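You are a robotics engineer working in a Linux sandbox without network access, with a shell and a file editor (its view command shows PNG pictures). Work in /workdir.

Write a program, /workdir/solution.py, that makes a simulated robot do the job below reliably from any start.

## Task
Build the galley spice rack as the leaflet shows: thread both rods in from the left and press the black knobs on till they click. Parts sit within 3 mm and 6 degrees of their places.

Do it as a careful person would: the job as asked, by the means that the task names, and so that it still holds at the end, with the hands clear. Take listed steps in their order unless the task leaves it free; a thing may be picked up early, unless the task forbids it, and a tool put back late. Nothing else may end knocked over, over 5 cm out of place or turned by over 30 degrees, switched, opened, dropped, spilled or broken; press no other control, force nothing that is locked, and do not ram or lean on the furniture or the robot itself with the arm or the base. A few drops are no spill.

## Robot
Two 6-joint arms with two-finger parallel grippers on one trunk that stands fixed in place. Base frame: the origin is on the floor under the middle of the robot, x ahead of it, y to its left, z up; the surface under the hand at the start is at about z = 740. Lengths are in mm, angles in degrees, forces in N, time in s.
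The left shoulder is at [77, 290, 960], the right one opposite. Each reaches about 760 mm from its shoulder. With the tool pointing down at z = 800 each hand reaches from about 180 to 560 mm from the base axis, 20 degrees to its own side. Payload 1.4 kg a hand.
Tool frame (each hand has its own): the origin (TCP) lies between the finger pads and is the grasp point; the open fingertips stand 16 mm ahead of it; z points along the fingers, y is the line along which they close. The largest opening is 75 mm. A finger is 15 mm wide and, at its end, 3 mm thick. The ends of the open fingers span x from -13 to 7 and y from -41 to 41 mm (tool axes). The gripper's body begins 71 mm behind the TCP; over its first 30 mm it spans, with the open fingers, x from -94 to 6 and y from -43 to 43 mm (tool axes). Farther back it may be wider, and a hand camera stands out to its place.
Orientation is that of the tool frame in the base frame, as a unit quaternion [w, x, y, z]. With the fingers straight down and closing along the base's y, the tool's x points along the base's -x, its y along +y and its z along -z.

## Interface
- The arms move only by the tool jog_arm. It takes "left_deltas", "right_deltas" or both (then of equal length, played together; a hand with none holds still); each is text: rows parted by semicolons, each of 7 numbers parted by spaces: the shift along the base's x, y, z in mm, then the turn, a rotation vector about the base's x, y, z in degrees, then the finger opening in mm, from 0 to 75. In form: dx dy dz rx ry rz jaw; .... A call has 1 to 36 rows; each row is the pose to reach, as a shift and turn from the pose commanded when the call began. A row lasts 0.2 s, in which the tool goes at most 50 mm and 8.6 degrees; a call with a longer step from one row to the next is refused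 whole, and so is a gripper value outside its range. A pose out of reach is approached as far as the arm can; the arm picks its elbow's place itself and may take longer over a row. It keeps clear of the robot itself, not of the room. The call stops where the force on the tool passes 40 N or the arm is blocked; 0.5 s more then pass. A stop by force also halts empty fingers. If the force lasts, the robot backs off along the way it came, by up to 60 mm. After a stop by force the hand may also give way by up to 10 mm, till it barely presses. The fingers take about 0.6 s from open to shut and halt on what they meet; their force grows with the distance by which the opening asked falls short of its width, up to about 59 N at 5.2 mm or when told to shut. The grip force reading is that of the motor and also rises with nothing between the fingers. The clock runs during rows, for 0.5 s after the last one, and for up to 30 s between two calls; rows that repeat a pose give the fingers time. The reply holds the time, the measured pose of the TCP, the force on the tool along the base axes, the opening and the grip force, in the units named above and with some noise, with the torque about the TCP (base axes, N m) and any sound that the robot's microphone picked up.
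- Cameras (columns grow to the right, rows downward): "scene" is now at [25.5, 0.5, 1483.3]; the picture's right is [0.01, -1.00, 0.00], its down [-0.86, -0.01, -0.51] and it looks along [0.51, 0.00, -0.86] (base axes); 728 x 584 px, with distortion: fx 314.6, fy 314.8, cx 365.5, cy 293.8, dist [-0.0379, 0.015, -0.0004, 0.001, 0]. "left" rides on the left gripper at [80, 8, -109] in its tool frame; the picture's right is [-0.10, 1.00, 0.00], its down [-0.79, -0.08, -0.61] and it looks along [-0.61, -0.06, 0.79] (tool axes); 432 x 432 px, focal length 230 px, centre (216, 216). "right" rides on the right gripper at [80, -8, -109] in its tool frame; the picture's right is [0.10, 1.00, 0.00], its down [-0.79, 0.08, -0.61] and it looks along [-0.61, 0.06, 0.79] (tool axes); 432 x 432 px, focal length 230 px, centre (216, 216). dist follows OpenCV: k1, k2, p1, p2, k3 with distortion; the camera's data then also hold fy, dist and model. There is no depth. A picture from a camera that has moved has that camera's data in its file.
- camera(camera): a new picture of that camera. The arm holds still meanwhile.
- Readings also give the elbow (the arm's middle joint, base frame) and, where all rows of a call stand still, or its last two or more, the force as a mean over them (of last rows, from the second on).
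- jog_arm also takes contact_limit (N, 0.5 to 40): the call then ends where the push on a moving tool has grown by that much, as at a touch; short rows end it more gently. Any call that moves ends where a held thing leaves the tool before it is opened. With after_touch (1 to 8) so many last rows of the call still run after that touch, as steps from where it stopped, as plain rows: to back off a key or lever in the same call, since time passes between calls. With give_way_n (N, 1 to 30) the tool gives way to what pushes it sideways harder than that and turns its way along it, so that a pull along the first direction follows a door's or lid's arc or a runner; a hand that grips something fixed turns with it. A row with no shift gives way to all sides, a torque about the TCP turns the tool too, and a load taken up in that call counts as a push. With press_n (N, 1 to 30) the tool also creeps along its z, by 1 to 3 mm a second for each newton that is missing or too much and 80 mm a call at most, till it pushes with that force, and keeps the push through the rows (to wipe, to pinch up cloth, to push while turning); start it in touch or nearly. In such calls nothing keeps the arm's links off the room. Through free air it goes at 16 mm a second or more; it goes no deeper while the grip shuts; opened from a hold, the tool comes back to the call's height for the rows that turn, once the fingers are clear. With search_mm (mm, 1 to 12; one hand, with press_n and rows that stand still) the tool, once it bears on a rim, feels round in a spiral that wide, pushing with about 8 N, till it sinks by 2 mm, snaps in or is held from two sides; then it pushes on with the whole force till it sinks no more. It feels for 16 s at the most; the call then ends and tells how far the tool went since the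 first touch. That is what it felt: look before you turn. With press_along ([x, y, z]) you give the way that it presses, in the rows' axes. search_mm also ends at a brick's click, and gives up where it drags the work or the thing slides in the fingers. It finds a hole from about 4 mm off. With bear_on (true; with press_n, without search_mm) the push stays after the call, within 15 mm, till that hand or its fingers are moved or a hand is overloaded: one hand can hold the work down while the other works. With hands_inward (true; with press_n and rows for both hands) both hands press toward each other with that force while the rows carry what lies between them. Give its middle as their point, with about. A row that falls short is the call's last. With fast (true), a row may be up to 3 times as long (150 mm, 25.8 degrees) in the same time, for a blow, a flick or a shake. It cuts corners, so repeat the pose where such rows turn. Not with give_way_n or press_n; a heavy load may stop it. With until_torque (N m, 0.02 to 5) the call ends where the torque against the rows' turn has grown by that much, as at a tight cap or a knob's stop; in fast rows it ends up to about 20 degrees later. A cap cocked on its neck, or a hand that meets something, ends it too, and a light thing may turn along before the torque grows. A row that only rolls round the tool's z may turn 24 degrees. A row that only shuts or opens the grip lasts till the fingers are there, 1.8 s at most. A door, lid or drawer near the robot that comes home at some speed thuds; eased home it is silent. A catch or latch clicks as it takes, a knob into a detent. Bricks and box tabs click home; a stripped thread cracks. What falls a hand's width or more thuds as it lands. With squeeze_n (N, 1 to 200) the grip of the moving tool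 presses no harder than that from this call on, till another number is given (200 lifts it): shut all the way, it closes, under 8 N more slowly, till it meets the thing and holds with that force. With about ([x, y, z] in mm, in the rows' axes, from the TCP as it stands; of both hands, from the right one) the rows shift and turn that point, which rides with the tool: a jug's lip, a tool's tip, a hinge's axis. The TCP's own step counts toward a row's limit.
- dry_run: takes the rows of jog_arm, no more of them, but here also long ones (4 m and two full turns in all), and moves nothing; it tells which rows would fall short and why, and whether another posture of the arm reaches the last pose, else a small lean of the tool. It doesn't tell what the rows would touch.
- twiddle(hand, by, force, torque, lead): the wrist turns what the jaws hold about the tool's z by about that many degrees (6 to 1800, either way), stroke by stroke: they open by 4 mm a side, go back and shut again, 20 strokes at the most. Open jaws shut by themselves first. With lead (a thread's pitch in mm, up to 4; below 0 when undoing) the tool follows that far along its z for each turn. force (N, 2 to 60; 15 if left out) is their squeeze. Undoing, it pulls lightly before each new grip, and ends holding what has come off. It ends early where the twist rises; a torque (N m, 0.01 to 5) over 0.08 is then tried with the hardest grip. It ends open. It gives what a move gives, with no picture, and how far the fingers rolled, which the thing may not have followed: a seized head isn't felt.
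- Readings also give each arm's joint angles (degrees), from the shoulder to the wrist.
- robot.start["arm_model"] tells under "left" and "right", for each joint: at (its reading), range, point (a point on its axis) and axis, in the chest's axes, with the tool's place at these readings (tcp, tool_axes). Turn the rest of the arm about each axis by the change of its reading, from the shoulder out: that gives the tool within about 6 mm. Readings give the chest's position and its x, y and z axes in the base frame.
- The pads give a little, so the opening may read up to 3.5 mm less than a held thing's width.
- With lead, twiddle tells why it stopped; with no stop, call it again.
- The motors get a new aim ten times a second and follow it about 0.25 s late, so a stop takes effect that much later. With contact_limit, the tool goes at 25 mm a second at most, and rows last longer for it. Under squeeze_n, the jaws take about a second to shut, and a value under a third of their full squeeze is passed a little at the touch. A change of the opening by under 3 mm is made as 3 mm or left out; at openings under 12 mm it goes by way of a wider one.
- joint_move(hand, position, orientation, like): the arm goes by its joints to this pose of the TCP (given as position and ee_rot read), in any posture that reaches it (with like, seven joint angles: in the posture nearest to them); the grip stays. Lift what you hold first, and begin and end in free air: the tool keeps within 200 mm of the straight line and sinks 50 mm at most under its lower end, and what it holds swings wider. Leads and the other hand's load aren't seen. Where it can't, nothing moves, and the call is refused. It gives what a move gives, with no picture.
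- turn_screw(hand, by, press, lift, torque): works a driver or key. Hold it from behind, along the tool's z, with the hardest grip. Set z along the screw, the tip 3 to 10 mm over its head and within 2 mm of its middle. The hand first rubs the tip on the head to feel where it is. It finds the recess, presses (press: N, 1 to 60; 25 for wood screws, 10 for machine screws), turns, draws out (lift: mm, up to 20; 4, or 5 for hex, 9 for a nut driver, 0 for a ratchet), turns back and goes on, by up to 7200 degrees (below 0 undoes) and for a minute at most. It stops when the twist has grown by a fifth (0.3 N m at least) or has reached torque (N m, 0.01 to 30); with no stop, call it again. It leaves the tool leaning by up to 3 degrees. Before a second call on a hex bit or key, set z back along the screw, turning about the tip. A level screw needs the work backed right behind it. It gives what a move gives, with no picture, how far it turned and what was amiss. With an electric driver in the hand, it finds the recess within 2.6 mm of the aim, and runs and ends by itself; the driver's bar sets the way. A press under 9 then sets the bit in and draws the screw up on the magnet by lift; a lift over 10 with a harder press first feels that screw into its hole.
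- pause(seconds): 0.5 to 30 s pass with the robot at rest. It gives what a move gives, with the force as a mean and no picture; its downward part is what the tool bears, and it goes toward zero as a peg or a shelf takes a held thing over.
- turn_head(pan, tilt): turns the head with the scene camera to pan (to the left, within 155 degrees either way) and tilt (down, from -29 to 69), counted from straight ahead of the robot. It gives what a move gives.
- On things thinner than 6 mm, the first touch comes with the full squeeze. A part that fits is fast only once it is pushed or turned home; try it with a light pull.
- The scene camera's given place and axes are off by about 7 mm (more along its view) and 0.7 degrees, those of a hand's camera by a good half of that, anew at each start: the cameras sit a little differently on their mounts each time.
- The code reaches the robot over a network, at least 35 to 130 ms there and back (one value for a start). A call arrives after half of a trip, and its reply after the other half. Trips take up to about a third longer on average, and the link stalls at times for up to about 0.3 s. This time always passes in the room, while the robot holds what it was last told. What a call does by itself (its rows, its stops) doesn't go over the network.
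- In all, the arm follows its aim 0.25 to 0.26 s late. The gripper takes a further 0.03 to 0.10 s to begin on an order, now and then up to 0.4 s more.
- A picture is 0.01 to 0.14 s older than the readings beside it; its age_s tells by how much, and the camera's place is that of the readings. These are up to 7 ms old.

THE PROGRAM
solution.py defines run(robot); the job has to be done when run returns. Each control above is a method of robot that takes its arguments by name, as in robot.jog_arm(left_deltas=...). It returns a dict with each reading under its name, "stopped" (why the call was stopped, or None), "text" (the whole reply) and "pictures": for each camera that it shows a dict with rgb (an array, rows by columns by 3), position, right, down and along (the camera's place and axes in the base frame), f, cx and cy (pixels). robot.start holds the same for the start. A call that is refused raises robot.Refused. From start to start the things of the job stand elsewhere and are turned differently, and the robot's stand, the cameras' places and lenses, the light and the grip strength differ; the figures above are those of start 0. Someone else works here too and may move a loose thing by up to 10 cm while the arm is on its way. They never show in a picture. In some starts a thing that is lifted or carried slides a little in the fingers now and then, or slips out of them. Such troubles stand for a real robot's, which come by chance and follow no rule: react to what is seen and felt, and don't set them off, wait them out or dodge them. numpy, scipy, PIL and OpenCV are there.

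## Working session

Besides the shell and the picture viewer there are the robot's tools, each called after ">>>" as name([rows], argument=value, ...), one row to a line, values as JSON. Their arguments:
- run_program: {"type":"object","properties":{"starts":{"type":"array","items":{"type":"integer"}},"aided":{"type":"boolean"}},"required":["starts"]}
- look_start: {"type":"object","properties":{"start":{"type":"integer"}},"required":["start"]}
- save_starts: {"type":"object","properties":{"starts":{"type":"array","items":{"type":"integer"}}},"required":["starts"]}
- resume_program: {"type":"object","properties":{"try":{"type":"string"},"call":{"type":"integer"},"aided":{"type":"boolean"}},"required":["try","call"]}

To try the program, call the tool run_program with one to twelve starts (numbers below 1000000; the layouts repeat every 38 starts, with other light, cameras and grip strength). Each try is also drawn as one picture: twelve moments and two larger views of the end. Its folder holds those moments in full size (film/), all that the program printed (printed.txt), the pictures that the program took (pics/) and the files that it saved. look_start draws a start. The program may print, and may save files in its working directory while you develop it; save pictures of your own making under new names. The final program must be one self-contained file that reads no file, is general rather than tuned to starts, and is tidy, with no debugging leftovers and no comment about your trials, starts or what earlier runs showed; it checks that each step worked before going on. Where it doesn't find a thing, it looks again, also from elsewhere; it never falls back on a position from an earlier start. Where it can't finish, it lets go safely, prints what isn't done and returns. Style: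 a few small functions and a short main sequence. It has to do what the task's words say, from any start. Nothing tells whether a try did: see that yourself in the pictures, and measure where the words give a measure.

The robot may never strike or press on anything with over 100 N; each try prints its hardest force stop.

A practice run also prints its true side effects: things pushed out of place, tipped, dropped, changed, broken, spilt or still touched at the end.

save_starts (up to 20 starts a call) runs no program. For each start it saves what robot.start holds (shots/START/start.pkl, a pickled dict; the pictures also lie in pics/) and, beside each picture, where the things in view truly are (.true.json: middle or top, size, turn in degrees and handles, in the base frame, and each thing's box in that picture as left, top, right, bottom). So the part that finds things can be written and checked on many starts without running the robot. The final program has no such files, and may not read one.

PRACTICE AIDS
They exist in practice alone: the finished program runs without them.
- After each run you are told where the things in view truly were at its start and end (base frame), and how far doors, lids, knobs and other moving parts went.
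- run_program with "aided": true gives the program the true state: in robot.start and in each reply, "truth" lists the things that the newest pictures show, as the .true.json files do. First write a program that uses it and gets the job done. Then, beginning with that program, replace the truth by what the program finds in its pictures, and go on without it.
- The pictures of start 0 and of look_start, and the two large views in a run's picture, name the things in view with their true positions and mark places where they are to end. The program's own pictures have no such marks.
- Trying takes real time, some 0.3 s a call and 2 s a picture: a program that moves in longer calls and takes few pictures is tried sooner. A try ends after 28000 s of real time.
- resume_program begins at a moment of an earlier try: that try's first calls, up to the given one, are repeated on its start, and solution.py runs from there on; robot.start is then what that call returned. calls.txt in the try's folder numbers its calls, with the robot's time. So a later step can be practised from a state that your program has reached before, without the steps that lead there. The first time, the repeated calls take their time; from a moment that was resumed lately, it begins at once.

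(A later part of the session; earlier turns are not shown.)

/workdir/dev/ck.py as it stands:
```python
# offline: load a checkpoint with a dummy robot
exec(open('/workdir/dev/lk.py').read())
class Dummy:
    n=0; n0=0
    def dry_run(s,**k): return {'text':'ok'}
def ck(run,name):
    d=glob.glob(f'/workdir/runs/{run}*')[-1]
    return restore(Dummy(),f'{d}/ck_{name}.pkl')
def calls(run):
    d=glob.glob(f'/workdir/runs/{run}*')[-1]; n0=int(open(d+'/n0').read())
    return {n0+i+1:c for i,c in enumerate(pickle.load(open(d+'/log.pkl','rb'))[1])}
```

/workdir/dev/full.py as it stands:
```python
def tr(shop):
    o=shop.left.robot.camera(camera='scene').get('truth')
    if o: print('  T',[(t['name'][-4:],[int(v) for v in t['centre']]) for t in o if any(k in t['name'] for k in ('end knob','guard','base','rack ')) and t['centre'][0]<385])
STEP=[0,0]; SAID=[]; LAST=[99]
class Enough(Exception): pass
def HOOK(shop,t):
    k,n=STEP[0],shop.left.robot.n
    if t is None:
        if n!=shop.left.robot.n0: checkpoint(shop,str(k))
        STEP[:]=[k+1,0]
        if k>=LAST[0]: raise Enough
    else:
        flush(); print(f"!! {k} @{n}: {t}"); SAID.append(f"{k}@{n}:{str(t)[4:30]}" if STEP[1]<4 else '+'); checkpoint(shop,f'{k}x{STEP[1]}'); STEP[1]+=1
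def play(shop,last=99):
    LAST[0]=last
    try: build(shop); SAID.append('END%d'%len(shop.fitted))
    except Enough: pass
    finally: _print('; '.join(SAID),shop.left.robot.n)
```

```bash
cd /workdir && cat dev/jj.py; python3 dev/jj.py 076_start24 left 346 364 | cut -c1-200; python3 dev/jj.py 076_start31 left 276 289 | cut -c1-200
```

```text
# joint-level view of calls: jj.py RUN hand a b
exec(open('/workdir/dev/ck.py').read())
run,name,a,b=sys.argv[1],sys.argv[2],int(sys.argv[3]),int(sys.argv[4]); side=SIDES[name]
d=glob.glob(f'/workdir/runs/{run}*')[-1]; st,log=pickle.load(open(d+'/log.pkl','rb'))
def rd(o):
    w,*v=o[name+'_ee_rot']; T=shift(o[name+'_position']); T[:3,:3]=Rotation.from_quat([*v,w]).as_matrix(); return T
nom=rd(st); lastq=None
for i,(n,k,o) in enumerate(log,1):
    if n=='jog_arm':
        if name+'_deltas' in k:
            rows=k[name+'_deltas'].split(';'); nom=moved(nom,np.array(rows[-1].split(),float))
            if o['stopped']: nom=rd(o)
            q=joints_for(side,rd(o)); c=joints_for(side,nom)
            if a<=i<=b: print(i,len(rows),'q',q.round(1),'cmd-q',None if c is None else (c-q).round(1),'dq',(q-lastq).round(1),rd(o)[:3,3].round(0))
            lastq=q
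346 11 q [-54.2  58.  -40.8  72.1   1.2 -52.1] cmd-q [ 0.2  2.1 -3.3  0.4  1.   0.5] dq [ 0.  -0.8  1.4 -1.1  0.1  0. ] [ 311. -101.  843.]
347 6 q [-54.1  58.9 -42.5  73.2   1.3 -52.1] cmd-q [ 0.4  1.4 -1.9 -0.9  1.3  1. ] dq [ 0.1  0.9 -1.6  1.1  0.1  0. ] [ 312. -101.  843.]
348 3 q [-54.3  59.  -42.8  73.4   1.1 -52.1] cmd-q [ 0.  -0.2 -1.5 -0.9  0.8  0.2] dq [-0.1  0.1 -0.4  0.2 -0.2  0. ] [ 311. -102.  844.]
349 3 q [-54.3  58.8 -42.5  72.3   1.3 -52.2] cmd-q [ 0.1  0.  -1.8  0.2  0.6  0.3] dq [-0.  -0.2  0.3 -1.1  0.1 -0.1] [ 313. -105.  844.]
350 16 q [-54.3  60.5 -56.9  83.2   1.3 -52. ] cmd-q [ 0.1  2.1 -2.4  1.3  0.6  0.1] dq [ -0.1   1.6 -14.4  10.8   0.    0.2] [ 317. -112.  893.]
353 26 q [-37.   50.8  -3.8  -9.7  -5.6  69.6] cmd-q [ 0.3 -2.   0.5 -0.8 -0.6  0.7] dq [ 17.3  -9.7  53.1 -92.9  -6.9 121.6] [570. -54. 829.]
355 10 q [-37.4  61.2 -17.9  -6.4  -5.8  69.3] cmd-q [-0.4  1.9 -1.8  1.1  0.9 -0.6] dq [ -0.4  10.4 -14.1   3.3  -0.2  -0.3] [596. -79. 805.]
356 13 q [-37.3  61.5 -18.3  -6.4  -6.2  69.3] cmd-q [-0.2  1.7 -1.3  1.2  0.7  0.1] dq [ 0.   0.3 -0.4 -0.1 -0.3 -0. ] [597. -81. 804.]
358 11 q [-37.1  65.4 -23.6  -4.8  -6.5  69.4] cmd-q [ 0.1  1.7 -0.9  0.6  0.6  0.4] dq [ 0.3  4.  -5.3  1.7 -0.4  0.1] [606. -85. 792.]
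359 14 q [-37.1  65.4 -22.8  -5.8  -6.6  69.3] cmd-q [ 0.1  1.8 -1.7  1.6  0.6  0.5] dq [-0.  -0.1  0.8 -1.  -0.1 -0. ] [606. -85. 790.]
360 11 q [-36.5  69.1 -28.7  -4.7  -6.9  70.3] cmd-q [ 0.2  2.5 -1.9  2.1  0.4 -0. ] dq [ 0.6  3.7 -5.9  1.1 -0.3  0.9] [621. -88. 786.]
361 14 q [-36.4  69.2 -29.5  -4.3  -7.3  70.3] cmd-q [ 0.2  2.4 -1.   1.7  0.8 -0. ] dq [ 0.   0.1 -0.8  0.4 -0.4  0. ] [622. -90. 790.]
362 3 q [-36.4  69.2 -29.6  -4.2  -7.3  70.3] cmd-q [ 0.2  2.4 -1.   1.7  0.8 -0. ] dq [ 0.  0. -0.  0. -0.  0.] [622. -90. 790.]
363 18 q [-35.4  58.3 -18.6  -3.4 -10.   71.1] cmd-q [ 0.5 -2.1  0.5 -0.9 -0.8  0.8] dq [  1.  -11.   11.    0.9  -2.7   0.9] [605. -73. 832.]
364 7 q [-35.6  58.2 -18.3  -3.6 -10.4  71. ] cmd-q [ 0.1 -2.   0.2 -0.7  0.5 -0.4] dq [-0.2 -0.   0.3 -0.2 -0.4 -0.1] [603. -75. 831.]
276 15 q [-44.5  48.9   1.5 -11.6   1.9  59.7] cmd-q [-0.1  1.4 -0.3 -0.7  0.8  0.6] dq [-17.7  39.7 -36.8 -24.3  38.2  15.7] [514. -85. 816.]
278 10 q [-44.5  59.5 -12.8  -7.8   2.8  59.6] cmd-q [-0.1  2.  -2.   1.5  1.   0.2] dq [ -0.   10.6 -14.2   3.8   0.9  -0.1] [ 542. -109.  789.]
280 7 q [-43.6  63.7 -17.8  -6.5   2.4  60.2] cmd-q [ 0.3  1.7 -1.   1.  -0.4  0.7] dq [ 0.9  4.2 -5.   1.3 -0.3  0.7] [ 555. -109.  774.]
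281 11 q [-43.6  63.1 -16.   -7.7   2.5  60.2] cmd-q [ 0.1  1.9 -1.9  1.7  0.3  0.1] dq [ 0.  -0.6  1.8 -1.2  0.  -0.1] [ 553. -106.  773.]
282 10 q [-43.6  63.  -16.4  -7.1   2.5  60.3] cmd-q [ 0.1  2.  -2.   1.6  0.3  0. ] dq [ 0.  -0.1 -0.4  0.6 -0.   0.1] [ 553. -106.  774.]
283 7 q [-42.8  66.8 -21.7  -6.2   1.9  60.9] cmd-q [ 0.4  2.1 -1.5  1.5 -0.6  0.5] dq [ 0.8  3.8 -5.3  0.9 -0.5  0.7] [ 568. -110.  766.]
284 11 q [-42.7  66.8 -21.5  -6.5   1.8  60.8] cmd-q [ 0.3  2.2 -1.4  1.8  0.  -0.2] dq [ 0.1 -0.   0.2 -0.3 -0.1 -0.1] [ 568. -110.  766.]
285 11 q [-42.7  66.7 -21.2  -6.5   1.9  60.7] cmd-q [ 0.2  2.5 -1.6  2.  -0.1 -0. ] dq [ 0.  -0.1  0.4 -0.   0.1 -0.1] [ 567. -108.  764.]
286 10 q [-42.7  66.9 -21.2  -6.4   1.9  60.8] cmd-q [ 0.2  2.4 -1.7  2.1 -0.  -0.2] dq [-0.   0.2 -0.   0.2 -0.   0.1] [ 566. -107.  762.]
287 3 q [-42.7  67.5 -21.5  -5.4   2.   60.8] cmd-q [ 0.2  1.9 -1.5  1.1 -0.1 -0.1] dq [ 0.   0.6 -0.3  1.   0.1 -0. ] [ 564. -105.  755.]
288 3 q [-42.6  67.6 -22.4  -4.9   2.1  60.9] cmd-q [ 0.1  1.7 -0.6  0.6 -0.2 -0.2] dq [ 0.1  0.2 -0.9  0.5  0.1  0.1] [ 567. -105.  758.]
289 17 q [-42.6  55.9  -8.2  -6.7   2.1  60.9] cmd-q [-0.2 -2.   0.3 -0.7  0.9 -0.2] dq [ -0.1 -11.7  14.2  -1.8   0.   -0. ] [542. -83. 794.]
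```

```bash
cd /workdir; ls; wc -l src/*.py; cat mk.sh; ls runs | tail -20
```

```text
dev
mk.sh
old
pics
runs
shots
solution.py
src
start0
tab.py
   165 src/a_core.py
   160 src/b_shapes.py
   162 src/c_look.py
   155 src/d_belief.py
    79 src/e_match.py
   142 src/f_world.py
   377 src/g_hand.py
   176 src/h_survey.py
   134 src/i_base.py
   122 src/j_plan.py
   195 src/k_take.py
   251 src/l_fit.py
    94 src/m_job.py
  2212 total
#!/bin/bash
cd /workdir; cat src/[a-y]_*.py dev/dv.py dev/full.py $1 > solution.py
069_start53
069_start60
070_start34
071_start13
072_start13
073_start13
074_start13
075_start13
076_start17
076_start23
076_start24
076_start26
076_start27
076_start29
076_start30
076_start31
076_start32
076_start34
076_start35
076_start53
```

```bash
cd /workdir; cat src/a_core.py src/g_hand.py
```

```text
"""Builds the galley spice rack: base, three uprights, back board, two rods, two knobs."""
import collections
import contextlib
import functools
import itertools
import re

import cv2
import numpy as np
from scipy.linalg import block_diag
from scipy.ndimage import minimum_filter
from scipy.spatial import ConvexHull, cKDTree
from scipy.spatial.transform import Rotation

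TABLE = 740.0
EX, EY, EZ = np.eye(3)


class Trouble(Exception):
    """A step did not work out."""


class NoWay(Trouble):
    """An arm can't get to a pose."""


class Lost(Trouble):
    """A thing is not where it was thought to be."""

    def __init__(self, body):
        super().__init__(f"the {body.name} is not where it was")
        self.body = body


def require(condition, complaint):
    if not condition:
        raise Trouble(complaint)


# ---------------------------------------------------------------- poses (4 x 4, mm, degrees)

def unit(v):
    return np.asarray(v, float) / (np.linalg.norm(v, axis=-1, keepdims=True) + 1e-12)


def shift(*v):
    T = np.eye(4)
    T[:3, 3] = np.ravel(v)
    return T


def turn(*v):
    T = np.eye(4)
    T[:3, :3] = cv2.Rodrigues(np.radians(np.ravel(v).astype(float)))[0]
    return T


def frame(x, y, z, origin):
    T = np.eye(4)
    T[:3] = np.column_stack([x, y, z, origin])
    return T


def inv(T):
    out = np.eye(4)
    out[:3, :3] = T[:3, :3].T
    out[:3, 3] = -T[:3, 3] @ T[:3, :3]
    return out


def carry(T, points):
    return np.asarray(points, float) @ T[:3, :3].T + T[:3, 3]


def rotvec(T):
    return np.degrees(Rotation.from_matrix(T[:3, :3]).as_rotvec())


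def nudge(step):
    return shift(step[:3]) @ turn(step[3:])


def step_of(T):
    return np.r_[T[:3, 3], rotvec(T)]


def twists(T):
    """Shifts along and turns about the axes of a frame, as motions about the base's origin (6 x 6)."""
    R = T[:3, :3]
    return np.block([[R, np.cross(T[:3, 3], R.T).T * np.pi / 180], [np.zeros((3, 3)), R]])


def gap(A, B):
    """Shift and turn, in base axes, that lead from pose A to pose B."""
    return np.r_[B[:3, 3] - A[:3, 3], rotvec(B[:3, :3] @ A[:3, :3].T)]


def moved(T, step):
    """The pose after a shift and a turn about its own origin, both in base axes."""
    out = turn(step[3:6]) @ T
    out[:3, 3] = T[:3, 3] + step[:3]
    return out


def heading(T):
    return np.degrees(np.arctan2(T[1, 0], T[0, 0]))


def wrap(angle):
    return (angle + 180) % 360 - 180


def standing(x, y, yaw, z=TABLE):
    return shift(x, y, z) @ turn(0, 0, yaw)


def hand_down(point, yaw=0.0, pitch=0.0, roll=0.0):
    """Tool pose with the fingers down; pitch leans them away from the camera's side."""
    return shift(point) @ turn(0, 0, yaw) @ turn(0, -pitch, 0) @ turn(roll, 0, 0) @ turn(0, 180, 0)


# ---------------------------------------------------------------- kinematics

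SIDES = {"left": 1, "right": -1}
LINKS = np.array([[0, 0, 0], [20, 0, 0], [0, 0, 264], [245, 0, 60], [74, 0, 0], [0, 0, 0]], float)
AXES = np.array([EZ, EY, EY, EY, EZ, EX])
FLANGE = frame(-EZ, EY, EX, [166.3, 0, -44])
LOWEST = np.array([-120, -88, -62, -88, -88, -118])
HIGHEST = np.array([120, 118, 85, 88, 88, 118])
MASSES = np.array([0, 1.5, 1.0, 0.45, 0.4, 0.75])
CENTRES = np.array([[0, 0, 0], [0, 0, 132], [122, 0, 30], [50, 0, 20], [20, 0, 0], [80, 0, -15]])


def chain(side, q):
    """Frames of the six joints, then of the tool."""
    T, frames = shift(60, 300 * side, 960), []
    for link, axis, angle in zip(LINKS, AXES, q):
        T = T @ shift(link) @ turn(axis * angle)
        frames.append(T)
    return frames + [T @ FLANGE]


def joints_for(side, T):
    """Joint angles for a tool pose, or None where it is beyond the arm's length."""
    wrist = T @ inv(FLANGE)
    x, y, z = wrist[:3, 3] - [60, 300 * side, 960]
    swing = np.arctan2(y, x)
    M = (turn(0, 0, -np.degrees(swing)) @ wrist)[:3, :3]
    slope = np.arctan2(-M[2, 0], M[0, 0])
    out, up = np.hypot(x, y) - 20 - 74 * np.cos(slope), z + 74 * np.sin(slope)
    span, fore = np.hypot(out, up), np.hypot(245, 60)
    if not 20 < span < 264 + fore:
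        return None
    shoulder = np.arctan2(out, up) - np.arccos((264 ** 2 + span ** 2 - fore ** 2) / (528 * span))
    forearm = np.arctan2(264 * np.cos(shoulder) - up, out - 264 * np.sin(shoulder)) + np.arctan2(60, 245)
    return wrap(np.degrees([swing, shoulder, forearm - shoulder, slope - forearm,
                            np.arcsin(np.clip(M[1, 0], -1, 1)), np.arctan2(-M[1, 2], M[1, 1])]))


def weight_torques(frames):
    """What the arm's own weight puts on each joint, in N m."""
    frames = np.array(frames[:6])
    moments = np.einsum("kij,kj->ki", frames, np.c_[CENTRES, np.ones(6)])[:, :3] * MASSES[:, None]
    levers = moments[::-1].cumsum(0)[::-1] - frames[:, :3, 3] * MASSES[::-1].cumsum()[::-1, None]
    return (np.cross(levers, -9.81e-3 * EZ) * np.einsum("kij,kj->ki", frames[:, :3, :3], AXES)).sum(1)


# ---------------------------------------------------------------- keeping clear

def distances(points, shape):
    """For each point how far it is from a shape at least; below 0 inside."""
    return np.min([(points @ planes[:, :3].T + planes[:, 3]).max(1) for planes, _ in shape.blocks], 0)


def separation(movers, things, enough=40.0):
    """The least distance between two lists of placed shapes, up to what is enough."""
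    least = enough
    for (a, A), (b, B) in itertools.product(movers, things):
        relative = inv(B) @ A
        corners = carry(relative, a.corners)
        if np.maximum(corners.min(0) - b.high, b.low - corners.max(0)).max() < least:
            least = min(least, max(min(distances(carry(relative, a.probes), b).min(),
                                       distances(carry(inv(relative), b.probes), a).min()), -99))
    return least


def line(A, B, step):
    """Poses from A (left out) to B, at most this many mm and half as many degrees apart."""
    way = gap(A, B)
    n = int(max(np.linalg.norm(way[:3]), 2 * np.linalg.norm(way[3:])) / step) + 1
    return [moved(A, way * k / n) for k in range(1, n + 1)]


def sweep(a, b, step):
    n = int(np.abs(b - a).max() / step) + 1
    return [a + (b - a) * k / n for k in range(1, n + 1)]


def shortened(path, clear):
    """Cuts off a path's detours."""
    for _ in range(40):
        i, j = sorted(RANDOM.choice(len(path), 2, replace=False))
        cut = sweep(path[i], path[j], 3)
        if len(cut) < j - i and all(map(clear, cut)):
            path = path[:i + 1] + cut + path[j + 1:]
    return path


def grown_path(start, goal, clear):
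    """Grows trees of clear joint angles from both ends until they meet."""
    def grow(tree, target):
        path = min(tree, key=lambda path: np.linalg.norm((path[-1] - target) * [1, 1, 1, 0.7, 0.6, 0.3]))
        for q in itertools.takewhile(clear, sweep(path[-1], target, 3)):
            tree.append(path := path + [q])
        return path
    trees = [[start]], [[goal]]
    for k in range(160):
        target = np.clip((start, goal)[k % 2] + RANDOM.normal([0, -15, -5, 10, 0, 0], 30), LOWEST + 2, HIGHEST - 2)
        first = grow(trees[k % 2], target)
        second = grow(trees[1 - k % 2], first[-1])
        if np.allclose(first[-1], second[-1]):
            return shortened((first + second[::-1])[::1 - 2 * (k % 2)], clear)[1:]


# ---------------------------------------------------------------- moving an arm

STIFFNESS = np.array([80, 80, 80, 10, 10, 10]) * np.pi / 180
FRICTION = np.array([0.25, 0.2, 1.0, 1.0, 0.9, 0.75])
LOAD_FRICTION = np.array([0, 0.13, 0, 0, 0, 0])
SAG = np.array([0, -0.25, -0.25, 0, 0, 0])
GUARD = 20
RUN_UP = np.array([0, -2.5, 3, -2, 0, 0])
DRIFT = np.array([5, 5, 7, 1.5, 1.5, 1.5])
CLOSE = np.array([0.05, 0.05, 0.08, 0.1, 0.1, 0.15])


def drive(paths, speed=1.0):
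    """Commands lists of motor angles, one list for each hand. False if the robot stopped on the way."""
    hands, rows = list(paths), []
    last = [hand.aim for hand in hands]
    for angles in zip(*paths.values()):
        ways = [gap(T, chain(hand.side, np.clip(q, 1.5 - HIGHEST, HIGHEST - 1.5))[-1]) for hand, q, T in zip(hands, angles, last)]
        n = int(max(max(np.linalg.norm(w[:3]) / 48, np.linalg.norm(w[3:]) / 8.3) for w in ways) / speed) + 1
        rows += [[moved(T, w * k / n) for T, w in zip(last, ways)] for k in range(1, n + 1)]
        last = rows[-1]
    while rows:
        n = -(-len(rows) // -(-len(rows) // 36))
        while any(np.linalg.norm(gap(hand.aim, T)[3:]) > 170 for row in rows[:n] for hand, T in zip(hands, row)):
            n -= 1
        texts = collections.ChainMap(*[hand.deltas([row[k] for row in rows[:n]]) for k, hand in enumerate(hands)])
        reply = hands[0].robot.jog_arm(**texts)
        short = re.search(r"(\w+) hand out of reach.*?row (\d+).*?short by ([\d.]+) mm and ([\d.]+)", reply["text"])
        for hand in (hands[0], hands[0].other):
            hand.take(reply)
        for hand, T in zip(hands, rows[int(short[2]) - 1 if short else n - 1]):
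            hand.aim = T
            if reply["stopped"]:
                hand.rebase()
            elif short and short[1] == hand.name:
                hand.fall_short(float(short[3]), float(short[4]))
        for hand in (hands[0], hands[0].other):
            hand.mind_load()
        if short or reply["stopped"]:
            return False
        rows = rows[n:]
    return True


class Hand(Linkage):
    """An arm with its gripper and camera. All poses that it is given are true ones."""

    def __init__(self, robot, world, name):
        super().__init__(world, SIDES[name])
        self.robot, self.world, self.name = robot, world, name
        self.other, self.load, self.force = None, None, np.zeros(3)
        self.gripper = world.add("gripper", None, np.eye(4), [0.3, 0.15, 0.3, 0.1, 0.1, 0.1], self)
        self.take(robot.start)
        self.aim, self.wish, self.jaw, self.drift = self.reading, self.q, self.width, np.zeros(6)
        self.friction, self.sense, self.doubt = FRICTION, np.zeros(6), np.tile(np.eye(2) * 0.2 ** 2, (6, 1, 1))
        shot = robot.start["pictures"][name]
        mount = inv(self.reading) @ frame(shot["right"], shot["down"], shot["along"], shot["position"])
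        self.camera = Body(world, "camera", CAMERA, nudge(step_of(mount)), [3, 3, 6, 0.45, 0.45, 0.45], self)
        self.tint = table_tint(shot["rgb"])
        self.picture = Picture(shot, self.tint)

    def take(self, reply):
        w, *v = reply[self.name + "_ee_rot"]
        self.reading = shift(reply[self.name + "_position"])
        self.reading[:3, :3] = Rotation.from_quat([*v, w]).as_matrix()
        self.width, self.reply = reply[self.name + "_gripper_width"], reply
        self.gripper.shape = gripper_shape(round(self.width))
        self.turn_to(joints_for(self.side, self.reading))

    def rebase(self):
        """Notes that the robot now commands about the pose that it has reached."""
        self.aim, self.force = self.reading, np.zeros(3)
        self.fall_short(0, 0)

    def fall_short(self, length, angle):
        """Notes that the robot commands a pose so much short of the one that it was given."""
        back = gap(self.aim, self.reading)
        self.aim = moved(self.aim, np.r_[unit(back[:3]) * length, unit(back[3:]) * angle])
        self.wish, self.drift = self.q, np.zeros(6)
        self.doubt[:, 0, 0] += 1

    def mind_load(self):
        """Notices when the held part has slipped out of the fingers."""
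        if self.load and self.width < 2.5:
            part, self.load = self.load, None
            part.attach(None)
            part.found = False
            raise Lost(part)

    def angles(self, T):
        q = self.motors(T)
        if q is None:
            raise NoWay(f"a pose is beyond the {self.name} arm's reach")
        return q

    def frames_at(self, q):
        return self.footing @ chain(self.side, q + self.zeros + self.give * self.torques)

    @property
    def goal(self):
        """The true pose that was last aimed at."""
        return self.frames_at(self.wish)[-1] @ self.slop

    def links(self, frames, jaw=None):
        return [(gripper_shape(round(self.width if jaw is None else jaw)), frames[6]),
                (CAMERA, frames[6] @ self.camera.local), (WRIST, frames[3]), (FOREARM, frames[2])]

    def parts(self, q, jaw=None, load=True):
        frames = self.frames_at(q)
        held = self.world.family(self.load) if load and self.load else []
        return self.links(frames, jaw) + [(body.shape, frames[6] @ inv(self.pose) @ body.pose) for body in held]

    def apart(self, q, enough, other_q=None):
        """How far the two arms are from each other: truly, and by their motors, which the robot's own guard goes by."""
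        other, other_q = self.other, self.other.q if other_q is None else other_q
        by_motors = separation(self.links(chain(self.side, q)), other.links(chain(other.side, other_q)), enough)
        return separation(self.parts(q, load=False), other.parts(other_q, load=False), by_motors)

    def obstacles(self, ignore=()):
        return self.world.fixtures + [(body.shape, body.pose) for body in self.world.known()
                                      if body not in ignore and not body.rides_on(self) and body.name != "gripper"]

    @contextlib.contextmanager
    def imagined(self, T):
        """For a while the belief has the tool at this pose."""
        real, self.q = self.q, self.angles(T)
        self.correct(0)
        yield
        self.q = real
        self.correct(0)

    def room(self, q, things, enough, jaw=None, load=True):
        """How far the arm is from things, and by its motors from the robot's body."""
        by_motors = separation(self.links(chain(self.side, q), jaw), ROBOT, enough + GUARD) - GUARD
        return separation(self.parts(q, jaw, load), things, by_motors)

    def clearance(self, T, things, jaw=None, margin=3):
        """How far the arm would be from the things at this pose; far below 0 if it is out of reach."""
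        return self.room(self.motors(T, False), things, 40, jaw) if self.leeway(T) > margin else -99

    def routes(self, goal):
        """Ways through joint space that keep clear of everything."""
        things, start = self.obstacles() + self.other.parts(self.other.q, load=False), self.wish

        def room(q):
            return np.array([self.room(q, things, 23, None if self.load else self.jaw), self.apart(q, 46)])
        ends = [(q, room(q)) for q in (start, goal)]

        def clear(q):
            return (room(q) > np.min([(22, 45)] + [near - 2 + 0.6 * np.abs(q - end).max() for end, near in ends], 0)).all()
        neutral = np.array([0, -10, 0, 70, 0, 0])
        lifts = [lambda q: q, lambda q: q + [0, -4, -6, 10, 0, 0], lambda q: q + [0, -10, -10, 20, 0, 0],
                 lambda q: q + (neutral - q) * [0, 0.5, 0.5, 0.5, 0, 0], lambda q: q + (neutral - q) * [0, 1, 1, 1, 1, 0]]
        vias = [[lifts[i](start), lifts[j](goal)] for i, j in sorted(itertools.product(range(5), repeat=2), key=sum)]
        for via in vias:
            stops = [start, *np.clip(via, LOWEST + 2, HIGHEST - 2), goal]
            path = [q for a, b in zip(stops, stops[1:]) if (a != b).any() for q in sweep(a, b, 3)]
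            if all(clear(path[k]) for k in RANDOM.permutation(len(path))):
                yield path or [goal]
        yield from filter(None, (grown_path(start, goal, clear) for _ in range(2)))

    def permitted(self, path):
        """Whether the robot's own guard lets the arm follow these motor angles."""
        led = [q + self.lead(np.sign(q - before)) for before, q in zip([self.q, *path], path)]
        poses = [chain(self.side, q)[-1] for q in led[::-(len(led) // 24 + 1)][::-1]]
        return "fall short" not in self.robot.dry_run(**self.deltas(poses))["text"]

    def deltas(self, poses):
        rows = np.array([gap(self.aim, T) for T in poses])
        for last, row in zip(rows, rows[1:]):
            if np.linalg.norm(row[3:] - last[3:]) > 180:
                row[3:] -= 360 * unit(row[3:])
        return {self.name + "_deltas": ";".join(" ".join(f"{v:.3f}" for v in (*row, self.jaw)) for row in rows)}

    def lead(self, sense):
        """How far the commands must be ahead of the joints to move them this way (-1, 0 or 1 each) against friction."""
        return SAG + sense * (self.friction + LOAD_FRICTION * np.abs(self.torques))

    def commands(self, path, rest=3):
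        """What to command so that the joints follow a path. Joints that need not move are left to their friction."""
        path = np.array([self.q, *path])
        senses = np.sign(np.diff(path, axis=0)) * (np.abs(path - self.q).max(0) > CLOSE)
        self.wish, self.sense = path[-1], senses[-1]
        return [q + self.lead(sense) for q, sense in zip([*path, *[path[-1]] * rest], [senses[0], *senses, *[senses[-1]] * rest])]

    def learn(self, start, noise):
        """Where the joints came to rest tells of their friction and of the pose that the robot really commands,
        unless something was in their way."""
        went = np.where(self.sense != 0, self.sense, np.sign(self.q - start) * (np.abs(self.q - start) > 0.2))
        surprise = self.wish - self.q + self.lead(self.sense) - self.lead(went)
        H = np.c_[-np.abs(went), went]
        self.doubt = self.doubt + np.diag([0.16, 0.025]) ** 2
        PH = np.einsum("jab,jb->ja", self.doubt, H)
        variance = (PH * H).sum(1) + noise ** 2
        if (np.abs(surprise) > 1 + 4 * np.sqrt(variance)).any():
            return
        gain = PH / variance[:, None]
        offset, friction = gain.T * surprise
        self.friction = np.clip(self.friction + friction, FRICTION - 0.45, FRICTION + 0.35)
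        step = gap(self.reading, chain(self.side, self.q + offset)[-1])
        if self.doubt[:, 0, 0].min() < 0.4:
            step = np.clip(self.drift + step, -DRIFT, DRIFT) - self.drift
            self.drift = self.drift + step
        self.aim, self.doubt = moved(self.aim, step), self.doubt - gain[:, :, None] * PH[:, None]

    def run(self, path, speed=1.0, noise=0.12):
        """Follows motor angles through free air."""
        start, self.force = self.q, np.zeros(3)
        if not drive({self: self.commands(path)}, speed):
            raise Trouble(f"the {self.name} arm was stopped on its way")
        self.learn(start, noise)

    def travel(self, T, jaw=None):
        """Goes to a pose through free air. The fingers open no wider before it is there."""
        self.jaw = min(self.jaw, 75 if jaw is None else jaw)
        path = next(filter(self.permitted, itertools.islice(self.routes(self.angles(T)), 6)), None)
        if path is None:
            raise NoWay(f"the {self.name} arm finds no clear way")
        self.run(path[::-2][::-1], 0.6 if self.load else 0.9, 0.3)
        self.drift = np.zeros(6)
        if jaw is not None and jaw > self.jaw:
            self.grip(jaw)

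    def glide(self, T, step=8.0):
        """Goes along a straight line through free air. A stretched arm lands better if it always comes from above."""
        goal = self.angles(T)
        if goal[2] < 0 and np.abs(goal - self.q)[1:3].min() < 2:
            return self.run(sweep(self.q, goal + RUN_UP, 1.5) + sweep(goal + RUN_UP, goal, 1))
        self.run([self.angles(P) for P in line(self.pose, T, step)])

    def poise(self, T, point=(0, 0, 0), within=(0.6, 0.6, 0.8), axes=np.eye(4)):
        """Makes small moves until a point that rides on the tool is where it should be, along the axes of a frame.
        Gives up if something is in the way."""
        misses = []
        for attempt in range(9):
            miss = (carry(T, point) - carry(self.pose, point)) @ axes[:3, :3]
            if np.linalg.norm(miss / within) < 1 + attempt / 10 and np.linalg.norm(gap(self.pose, T)[3:]) < 0.7:
                break
            misses.append(np.linalg.norm(gap(self.pose, T)[:3]))
            if attempt > 1 and min(misses[-2:]) > 5:
                break
            self.glide(T)
        LOG.append(('poise', attempt if np.linalg.norm(miss)<5 else 9, miss))

    def pushing(self, stages, point, step):
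        """Commands for straight moves to (pose, force) stages; the force acts at a point that rides on the tool."""
        path, forces, last, force = [], [], self.pose @ shift(point), self.force
        for T, goal in stages:
            poses = line(last, T @ shift(point), step)
            poses += poses[-1:] * int(np.linalg.norm(goal - force) / 4 + 2 - len(poses))
            path += [self.angles(P @ shift(-np.array(point))) for P in poses]
            forces += list(np.linspace(force, goal, len(poses) + 1)[1:])
            last, force = poses[-1], goal
        give = self.joint_levers(last[:3, 3]) * 0.18 / np.pi / STIFFNESS[:, None]
        forces, self.force = [self.force] + forces + [force] * 3, force
        return [q + give @ f for q, f in zip(self.commands(path), forces)]

    def push(self, *stages, point=np.zeros(3), step=1.5):
        """Goes slowly through stages in which it may touch something. Tells how far the point stays from its goal."""
        drive({self: self.pushing(stages, point, step)})
        miss = carry(stages[-1][0], point) - carry(self.pose, point)
        LOG.append(('say', 'push', miss))
        return miss

    def creep(self, T, step=2.0):
        return self.push((T, np.zeros(3)), step=step)

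    def relax(self):
        """Takes away whatever push the arm still has."""
        self.wish, self.force = self.q, np.zeros(3)
        drive({self: [self.q + SAG] * 3})

    def back_off(self):
        """Makes a short move to where there is more room, if the arm has got too near to something."""
        things = self.obstacles()

        def room(T):
            return min(self.clearance(T, things, margin=0), self.apart(self.angles(T), 60) - 30) if self.leeway(T) > 0 else -99
        now = room(self.pose)
        ways = [way for way in unit(RANDOM.normal(0, 1, (40, 3))) if room(shift(10 * way) @ self.pose) > now]
        if now < 8 and ways:
            self.creep(max((shift(35 * way) @ self.pose for way in ways), key=room), 20)

    def grip(self, jaw):
        """Opens or shuts the fingers and tells the opening."""
        if self.jaw < self.width - 2 < jaw:
            self.relax()
            self.doubt[:, 0, 0] += 0.3 ** 2
        self.jaw = jaw
        drive({self: [joints_for(self.side, self.aim)] * 3})
        return self.width

    def hold(self, part, grip):
        """Notes that the fingers have shut on a part, which now lies flat and midway between them."""
        G = grip.pose @ nudge(step_of(inv(part.pose @ grip.taken) @ self.pose) * [1, 0, 1, 0, 1, 0])
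        part.put(inv(G), [1.2, 0.25, 1.2, 0.4, 1.5, 0.4], self, G)
        self.load, self.hold_grip = part, grip

    def look(self):
        """Takes a picture. Tells for each body in view whether it is where it was thought to be."""
        self.picture = Picture(self.robot.camera(camera=self.name)["pictures"][self.name], self.tint)
        bodies = [body for body in self.world.known() if body.name != "gripper"]
        self.world.screens = self.other.parts(self.other.q)[1:4]
        if self.width > 70 and not self.load:
            self.world.check(self.picture, self.camera, [self.gripper], FLOOR * 2)
        return self.world.observe(self.picture, self.camera, bodies)

    def vantages(self, target, ranges, aside):
        """Clear poses from which the camera has a point in the free part of its picture, off its middle by up to aside."""
        things, mount = self.obstacles(), self.camera.local
        for k in range(9000):
            bold = min(k / 2000, 1)
            T = hand_down([0, 0, 0], *RANDOM.uniform([-140, -35, -50], [140, 60, 50]) * (1 + 0.3 * bold))
            sight = (T @ mount)[:3, :3] @ unit([0, -0.45, 1] + RANDOM.uniform(-1, 1, 3) * [aside, aside / 2, 0])
            T[:3, 3] = target - sight * (RANDOM.uniform(*ranges) + 110 * bold) - T[:3, :3] @ mount[:3, 3]
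            if sight[2] < -0.3 and self.leeway(T) > 6 and self.apart(self.angles(T), 66) > 65 - 12 * bold:
                if self.clearance(T, things, None if self.load else 75) > 25:
                    yield T
```

```bash
cd /workdir; cat src/h_survey.py src/j_plan.py
```

```text
# ---------------------------------------------------------------- finding the things

def slab(*ranges):
    return Shape("").box(*ranges).done(), np.eye(4)


def leaflets(foot):
    """They stand behind the parts and lean back."""
    return Shape("").box((0, 300), (-900, 900), (0, 300)).done(), shift(foot, 0, TABLE) @ turn(0, 24, 0)


BENCH = slab((100, 1000), (-900, 900), (600, TABLE))
ROBOT = [slab((-200, 150), (-460, 460), (850, 892)), slab((-100, 70), (-70, 70), (850, 1600)),
         slab((-20, 125), (235, 365), (892, 1020)), slab((-20, 125), (-365, -235), (892, 1020))]


def around(centre, radius):
    return lambda spots: np.linalg.norm(spots[:, :2] - centre[:2], axis=1) < radius


def lying(shape, yaws, tilts=((0, 0, 0),)):
    """Poses of a shape that rests on the bench."""
    return [standing(0, 0, yaw, TABLE - carry(turn(tilt), shape.corners)[:, 2].min()) @ turn(tilt) for yaw in yaws for tilt in tilts]


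def likely_lies(body):
    """How a thing may lie on the bench that is not where it was: a wooden part flat, anything else turned a little."""
    flat = {UPRIGHT: [(0, 90, 0), (0, -90, 0)], BOARD: [(90, 0, 0)]}
    if body.shape in flat:
        return lying(body.shape, range(0, 360, 12), flat[body.shape])
    return lying(body.shape, heading(body.pose) + np.arange(-80, 81, 8), [(0, 1 if body.shape is ROD else 0, 0)])


def hunches(body):
    """A part may have dropped back into its holder or be about where it was last, off the bench; an upright may lean there."""
    holder, seat = body.seat
    places = [T for T in (holder.pose @ seat, body.pose) if carry(T, body.shape.middle)[2] > TABLE + 12] if holder else []
    tilts = itertools.product((-15, 0, 15), range(-30, 31, 15), [0]) if body.shape is UPRIGHT else [(0, 0, 0)]
    return [shift(0, 0, np.linalg.norm(tilt) / 2) @ T @ turn(tilt) for tilt in tilts for T in places]


class Workshop:
    """The robot's two hands and the things of the job."""

    def __init__(self, robot):
        self.robot, self.world = robot, (world := World())
        self.left, self.right = self.hands = [Hand(robot, world, name) for name in SIDES]
        self.left.other, self.right.other = self.right, self.left
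        world.fixtures = [slab((100, 1000), (-900, 900), (600, 850)), leaflets(630), *ROBOT]
        self.base = world.add("base", BASE)
        self.holders = [world.add(*named) for named in (("upright holder", UPRIGHT_HOLDER),
                                                        ("board holder", BOARD_HOLDER), ("rod rest", ROD_REST))]
        self.uprights = [world.add("upright", UPRIGHT, shift(x, 7, 23), [0.7, 0.7, 0.3, 0.4, 1, 0.7], self.holders[0])
                         for x in (-52, 0, 52)]
        self.board = world.add("back board", BOARD, shift(0, 0, 6), [1.5, 0.7, 0.3, 1.5, 0.2, 0.5], self.holders[1])
        self.rods = [world.add("rod", ROD, shift(0, y, 21), [3, 0.7, 0.3, 0, 0.2, 0.4], self.holders[2]) for y in (-24, 24)]
        self.knobs = [world.add("knob", KNOB) for _ in range(2)]
        self.surveyed, self.site, self.bad_sites, self.balks, self.fitted = False, None, [], [], []

    def things(self):
        return [body for body in self.world.known() if body.name != "gripper"]


def parking(hand):
    return hand_down([280, 370 * hand.side, 1010], 0, 10)


def parked(hand):
    return np.linalg.norm(gap(hand.pose, parking(hand))) < 25


def park(hand):
    if not parked(hand):
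        hand.travel(parking(hand))


def view(hand, target, ranges, merit, among=12, aside=0.15):
    """Goes to the best of some vantage points and looks."""
    poses = list(itertools.islice(hand.vantages(np.asarray(target, float), ranges, aside), among))
    for T in sorted(poses, key=merit, reverse=True)[:3]:
        with contextlib.suppress(NoWay):
            hand.travel(T, None if hand.load else 75)
            return hand.look()
    raise NoWay(f"the {hand.name} camera can't get a view")


def steepness(hand, target):
    return lambda T: unit((T @ hand.camera.local)[:3, 3] - target)[2]


def novelty(hand, body):
    """How unsure the camera's place would be at a pose."""
    def merit(T):
        with hand.imagined(T):
            return np.diag(hand.world.spread(hand.camera, body)) @ [1, 1, 1, 9, 9, 9]
    return merit


def find(hand, body, centre, radius, lies):
    """Searches the bench round a point, from one place after another, and confirms the find from a second place."""
    last, likely, body.found = body.pose, hunches(body), False
    for attempt in range(7):
        aside = turn(0, 0, 120 * attempt)[:3, 0] * radius * (0.5 if attempt > 1 else 0)
        target = np.r_[centre[:2], TABLE + 20] + aside
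        view(hand, target, (260, 340) if body.shape is KNOB else (330, 420), steepness(hand, target))
        if hand.world.search(hand.picture, hand.camera, body, lies, around(centre, radius), likely):
            eye = unit(hand.camera.pose[:3, 3] - body.middle)
            if view(hand, body.middle, (230, 330), lambda T: -abs(unit((T @ hand.camera.local)[:3, 3] - body.middle) @ eye - 0.88)).get(body):
                return
        body.local, body.found = last, False
    raise Trouble(f"the {body.name} was not found")


def calibrate(hand, body):
    """Looks at a body from all sorts of postures, which brings out the arm's errors."""
    for _ in range(5):
        view(hand, body.middle, (240, 380), novelty(hand, body))


def fence(shop):
    """Marks as out of bounds the leaflets behind the job's things and the other job's parts to their left."""
    x, y, _ = np.vstack([carry(body.pose, body.shape.corners) for body in shop.things()]).max(0)
    shop.world.fixtures = [BENCH, leaflets(x + 10), slab((390, 900), (max(y + 5, 200), 900), (600, TABLE + 52)), *ROBOT]


def survey(shop):
    left, right = shop.hands
    for hand in shop.hands:
        park(hand)
    find(right, shop.base, np.array([390, -50]), 260, lying(BASE, range(0, 360, 12)))
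    calibrate(right, shop.base)
    find(right, shop.holders[2], np.array([620, -190]), 230, lying(ROD_REST, range(-150, -29, 12)))
    for knob in shop.knobs:
        find(right, knob, np.array([440, -240]), 250, lying(KNOB, range(0, 180, 20)))
    park(right)
    calibrate(left, shop.base)
    find(left, shop.holders[0], np.array([420, 160]), 230, lying(UPRIGHT_HOLDER, range(0, 360, 12)))
    find(left, shop.holders[1], np.array([600, 120]), 240, lying(BOARD_HOLDER, range(-180, 0, 12)))
    park(left)
    fence(shop)
    shop.surveyed = True


def sighted(hand, body):
    """Looks from above at the place where a body should be."""
    return body.located and view(hand, body.middle, (260, 340), steepness(hand, body.middle)).get(body)


def find_again(shop, body):
    """Looks for a thing where it should be, then for what it stood on, then for itself all round that place."""
    if isinstance(body.parent, Hand):
        return body.loosen(SLIPPED * 3, inv(body.local))
    hand = max(shop.hands, key=lambda hand: body.middle[1] * hand.side - 1000 * bool(hand.load))
    park(hand.other)
    shop.world.fixtures.append(slab(*[(c - 220, c + 220) for c in body.middle[:2]], (600, TABLE + 110)))
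    try:
        for thing in dict.fromkeys([body.lead, body]):
            if not (sighted(hand, thing) or sighted(hand, thing)):
                thing.attach(None)
                find(hand, thing, thing.middle, 170, likely_lies(thing))
    finally:
        fence(shop)
    if hand.other.load:
        park(hand)


def approach(hand, body, G, before, jaw):
    """Brings the tool to just before a pose G on a body, correcting by sight on the way."""
    far = moved(np.eye(4), step_of(before) * 2)
    hand.travel(far @ body.pose @ G, jaw)
    for offset in (far, before):
        if not hand.look().get(body):
            raise Lost(body)
        hand.poise(before @ body.pose @ G, within=(1.5, 1.5, 2) if offset is far else (0.7, 0.7, 1.5))


# ---------------------------------------------------------------- choosing how to hold a part

class Grip(collections.namedtuple("Grip", "pose lean width jaw cost fits detour")):
    """A tool pose in a part's frame. The tool may come with a lean; the part then turns as the fingers shut.
    With some grips the part can be fitted; detour is the cost of changing to another one."""

    @property
    def taken(self):
        return self.pose @ turn(self.lean, 0, 0)

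    def twins(self, shape):
        return [self._replace(pose=twin @ self.pose) for twin in TWINS[shape]]


def spins(n):
    return [turn(360 * k / n, 0, 0) for k in range(n)]


def upright_grips():
    """By its faces from the top, or, when it lies flat, across its tenon."""
    by_faces = [Grip(hand_down([0, -6, 66], yaw, pitch), lean, 9, 28, abs(pitch - 5) / 8 + abs(lean), True, 100)
                for yaw in (90, -90) for pitch in (-20, -10, -5, 0, 5, 10, 15, 20, 30) for lean in (0, -7, 7)]
    return by_faces + [Grip(frame(EZ, side * EY, -side * EX, [13.8 * side, -6, -9.8]), 0, 40, 54, 0, False, 100) for side in (-1, 1)]


def board_grips():
    return [Grip(hand_down([x, 0, z], 0, pitch), lean, 7, 30, abs(pitch - 10) / 8 + abs(lean) * 0.6 + abs(x) / 20 + (z - 64) / 2,
                 abs(x) < 80, 25 - abs(x) / 20)
            for x in (-105, -70, -40, 40, 70, 105) for z in (64, 74) for pitch in (-20, 0, 15, 30, 45, 60, 70) for lean in range(-20, 21, 5)]


def rod_grips():
    """Next to its head for threading. The fingertips stay farther back when it lies on the bench."""
    poses = [(x, back, hand_down([x, 0, 0], yaw, pitch) @ shift(0, 0, -back)) for x in (-92, -86, -40, 0, 30, 48, 90)
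             for yaw in (0, 180) for back, pitch in [(11.5, 0), (12.5, -15), (12.5, 15)] + [(8, pitch) for pitch in range(-45, 46, 15)]]
    return [Grip(G, 0, 9.6, 20, abs(G[0, 2]) * 7 + (x == -86) + 5 * (back - 8), x < -50,
                 (20 + abs(x - 40) / 10 if x >= 0 else 45) + 20 * G[0, 2])
            for x, back, G in poses if separation([(gripper_shape(12), shift(-2, 0, 0) @ G)], [(ROD, np.eye(4))]) > 0.5]


def knob_grips():
    return [Grip(hand_down([x, 0, 0], yaw, pitch) @ shift(2, 0, -back), 0, 19, 38, abs(abs(pitch) - 35) / 4 + back - 11 - x, True, 25)
            for x in (-2, -6) for yaw in (0, 180) for pitch in range(-35, 36, 10) for back in (9, 11, 13)]


GRIPS = {UPRIGHT: upright_grips(), BOARD: board_grips(), ROD: rod_grips(), KNOB: knob_grips()}
TWINS = {UPRIGHT: [np.eye(4)], BOARD: [np.eye(4), turn(0, 0, 180)], ROD: spins(24), KNOB: spins(8)}
WAYS = {UPRIGHT: [(0, 0, 0), (0, 0, 35)], BOARD: [(0, 0, 0), (0, 0, 95)], ROD: [(-78, 0, 0), (-240, 0, 0)], KNOB: [(0, 0, 0), (-30, 0, 0)]}
NO_WAY = -1000.0


def ease(hand, poses, jaw, things, slack=0):
    """How well the empty hand can take these poses: far from its joints' limits and clear of things."""
    leeway = min(hand.leeway(T) for T in poses)
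    room = hand.room(hand.motors(poses[0], False), things, 6, jaw, load=False) if leeway > 3 - slack / 2 else NO_WAY
    return min(leeway, 22) + 2 * room - 20 * (room < 1.5) if room > 1.5 - slack else NO_WAY


def best_take(hand, part, grip, things):
    """The best of a grip's twins to take a part with, after its ease."""
    def rated(twin):
        T = part.pose @ twin.taken
        return ease(hand, [T, T @ shift(0, 0, -45), shift(0, 0, 35) @ T], grip.jaw, things) if T[2, 2] < 0 else NO_WAY
    return max(((rated(twin), twin) for twin in grip.twins(part.shape)), key=lambda c: c[0])


def best_fit(hand, shape, G, home, things):
    """The ease of the best of the like ways to bring a part home in this grip, and the part's pose for it."""
    def rated(P):
        poses = [home @ shift(way) @ inv(home) @ P @ G for way in WAYS[shape]]
        return ease(hand, poses, 20, things, 6 if hand.load else 3) if poses[0][2, 2] < 0 else NO_WAY
    return max(((rated(home @ twin), home @ twin) for twin in TWINS[shape]), key=lambda c: c[0])


def best_way(shop, part, home, fitters):
    """The hand and the grip to take a part with: if possible one in which it can be brought home."""
    ways = []
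    for hand in shop.hands:
        things, others = hand.obstacles(), hand.obstacles([part])
        for grip in GRIPS[part.shape]:
            taking, twin = best_take(hand, part, grip, things)
            fitting = NO_WAY
            if taking > 0 and grip.fits and hand in fitters:
                fitting = best_fit(hand, part.shape, grip.pose, home, others)[0]
            direct, indirect = min(taking, fitting), taking - grip.detour
            ways.append((max(direct, indirect) - grip.cost + RANDOM.normal(0, 0.3), hand, twin._replace(fits=direct > indirect)))
    return max(ways, key=lambda way: way[0])


def hand_parts(hand, G, jaw):
    return [(gripper_shape(jaw), G), (CAMERA, G @ hand.camera.local)]


def meeting(giver, home):
    """A pose at which the giver can offer its part, and the grip with which the other hand takes it for fitting."""
    taker, part = giver.other, giver.load
    held, things = inv(part.local), taker.obstacles([part])
    grips = [twin for grip in GRIPS[part.shape]
             if grip.fits and not grip.lean and best_fit(taker, part.shape, grip.pose, home, things)[0] > 20
             for twin in grip.twins(part.shape)]
    grips = [grip._replace(jaw=36) for grip in grips
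             if separation(hand_parts(taker, grip.pose, 36), hand_parts(giver, held, 36), 20) > 18]
    offers = []
    for _ in range(12000 if grips else 0):
        grip = grips[RANDOM.integers(len(grips))]
        T = hand_down([0, 0, 0], *RANDOM.uniform([-140, -45, -60], [140, 80, 60]))
        T[:3, 3] = RANDOM.uniform([280, -130, 900], [460, 130, 1020]) - carry(T @ part.local, part.shape.middle)
        P = T @ part.local @ grip.pose
        leeway = giver.leeway(T) if P[2, 2] < 0.3 else 0
        if leeway > 8:
            leeway = min(leeway, taker.leeway(P), taker.leeway(P @ shift(0, 0, -80)), 25)
            if leeway > 8:
                offers.append((leeway - grip.cost - 12 * (P @ taker.camera.local)[2, 2], T, P, grip))
    best = (NO_WAY, None, None)
    for score, T, P, grip in sorted(offers, key=lambda offer: -offer[0])[:80]:
        own, other = giver.parts(giver.angles(T)), taker.parts(taker.angles(P), grip.jaw)
        apart = giver.apart(giver.angles(T), 55, taker.angles(P))
        if apart > 20 and separation(own + other, things, 30) > 25:
            best = max(best, (score + apart / 2, T, grip), key=lambda c: c[0])
    return best[1:]
```

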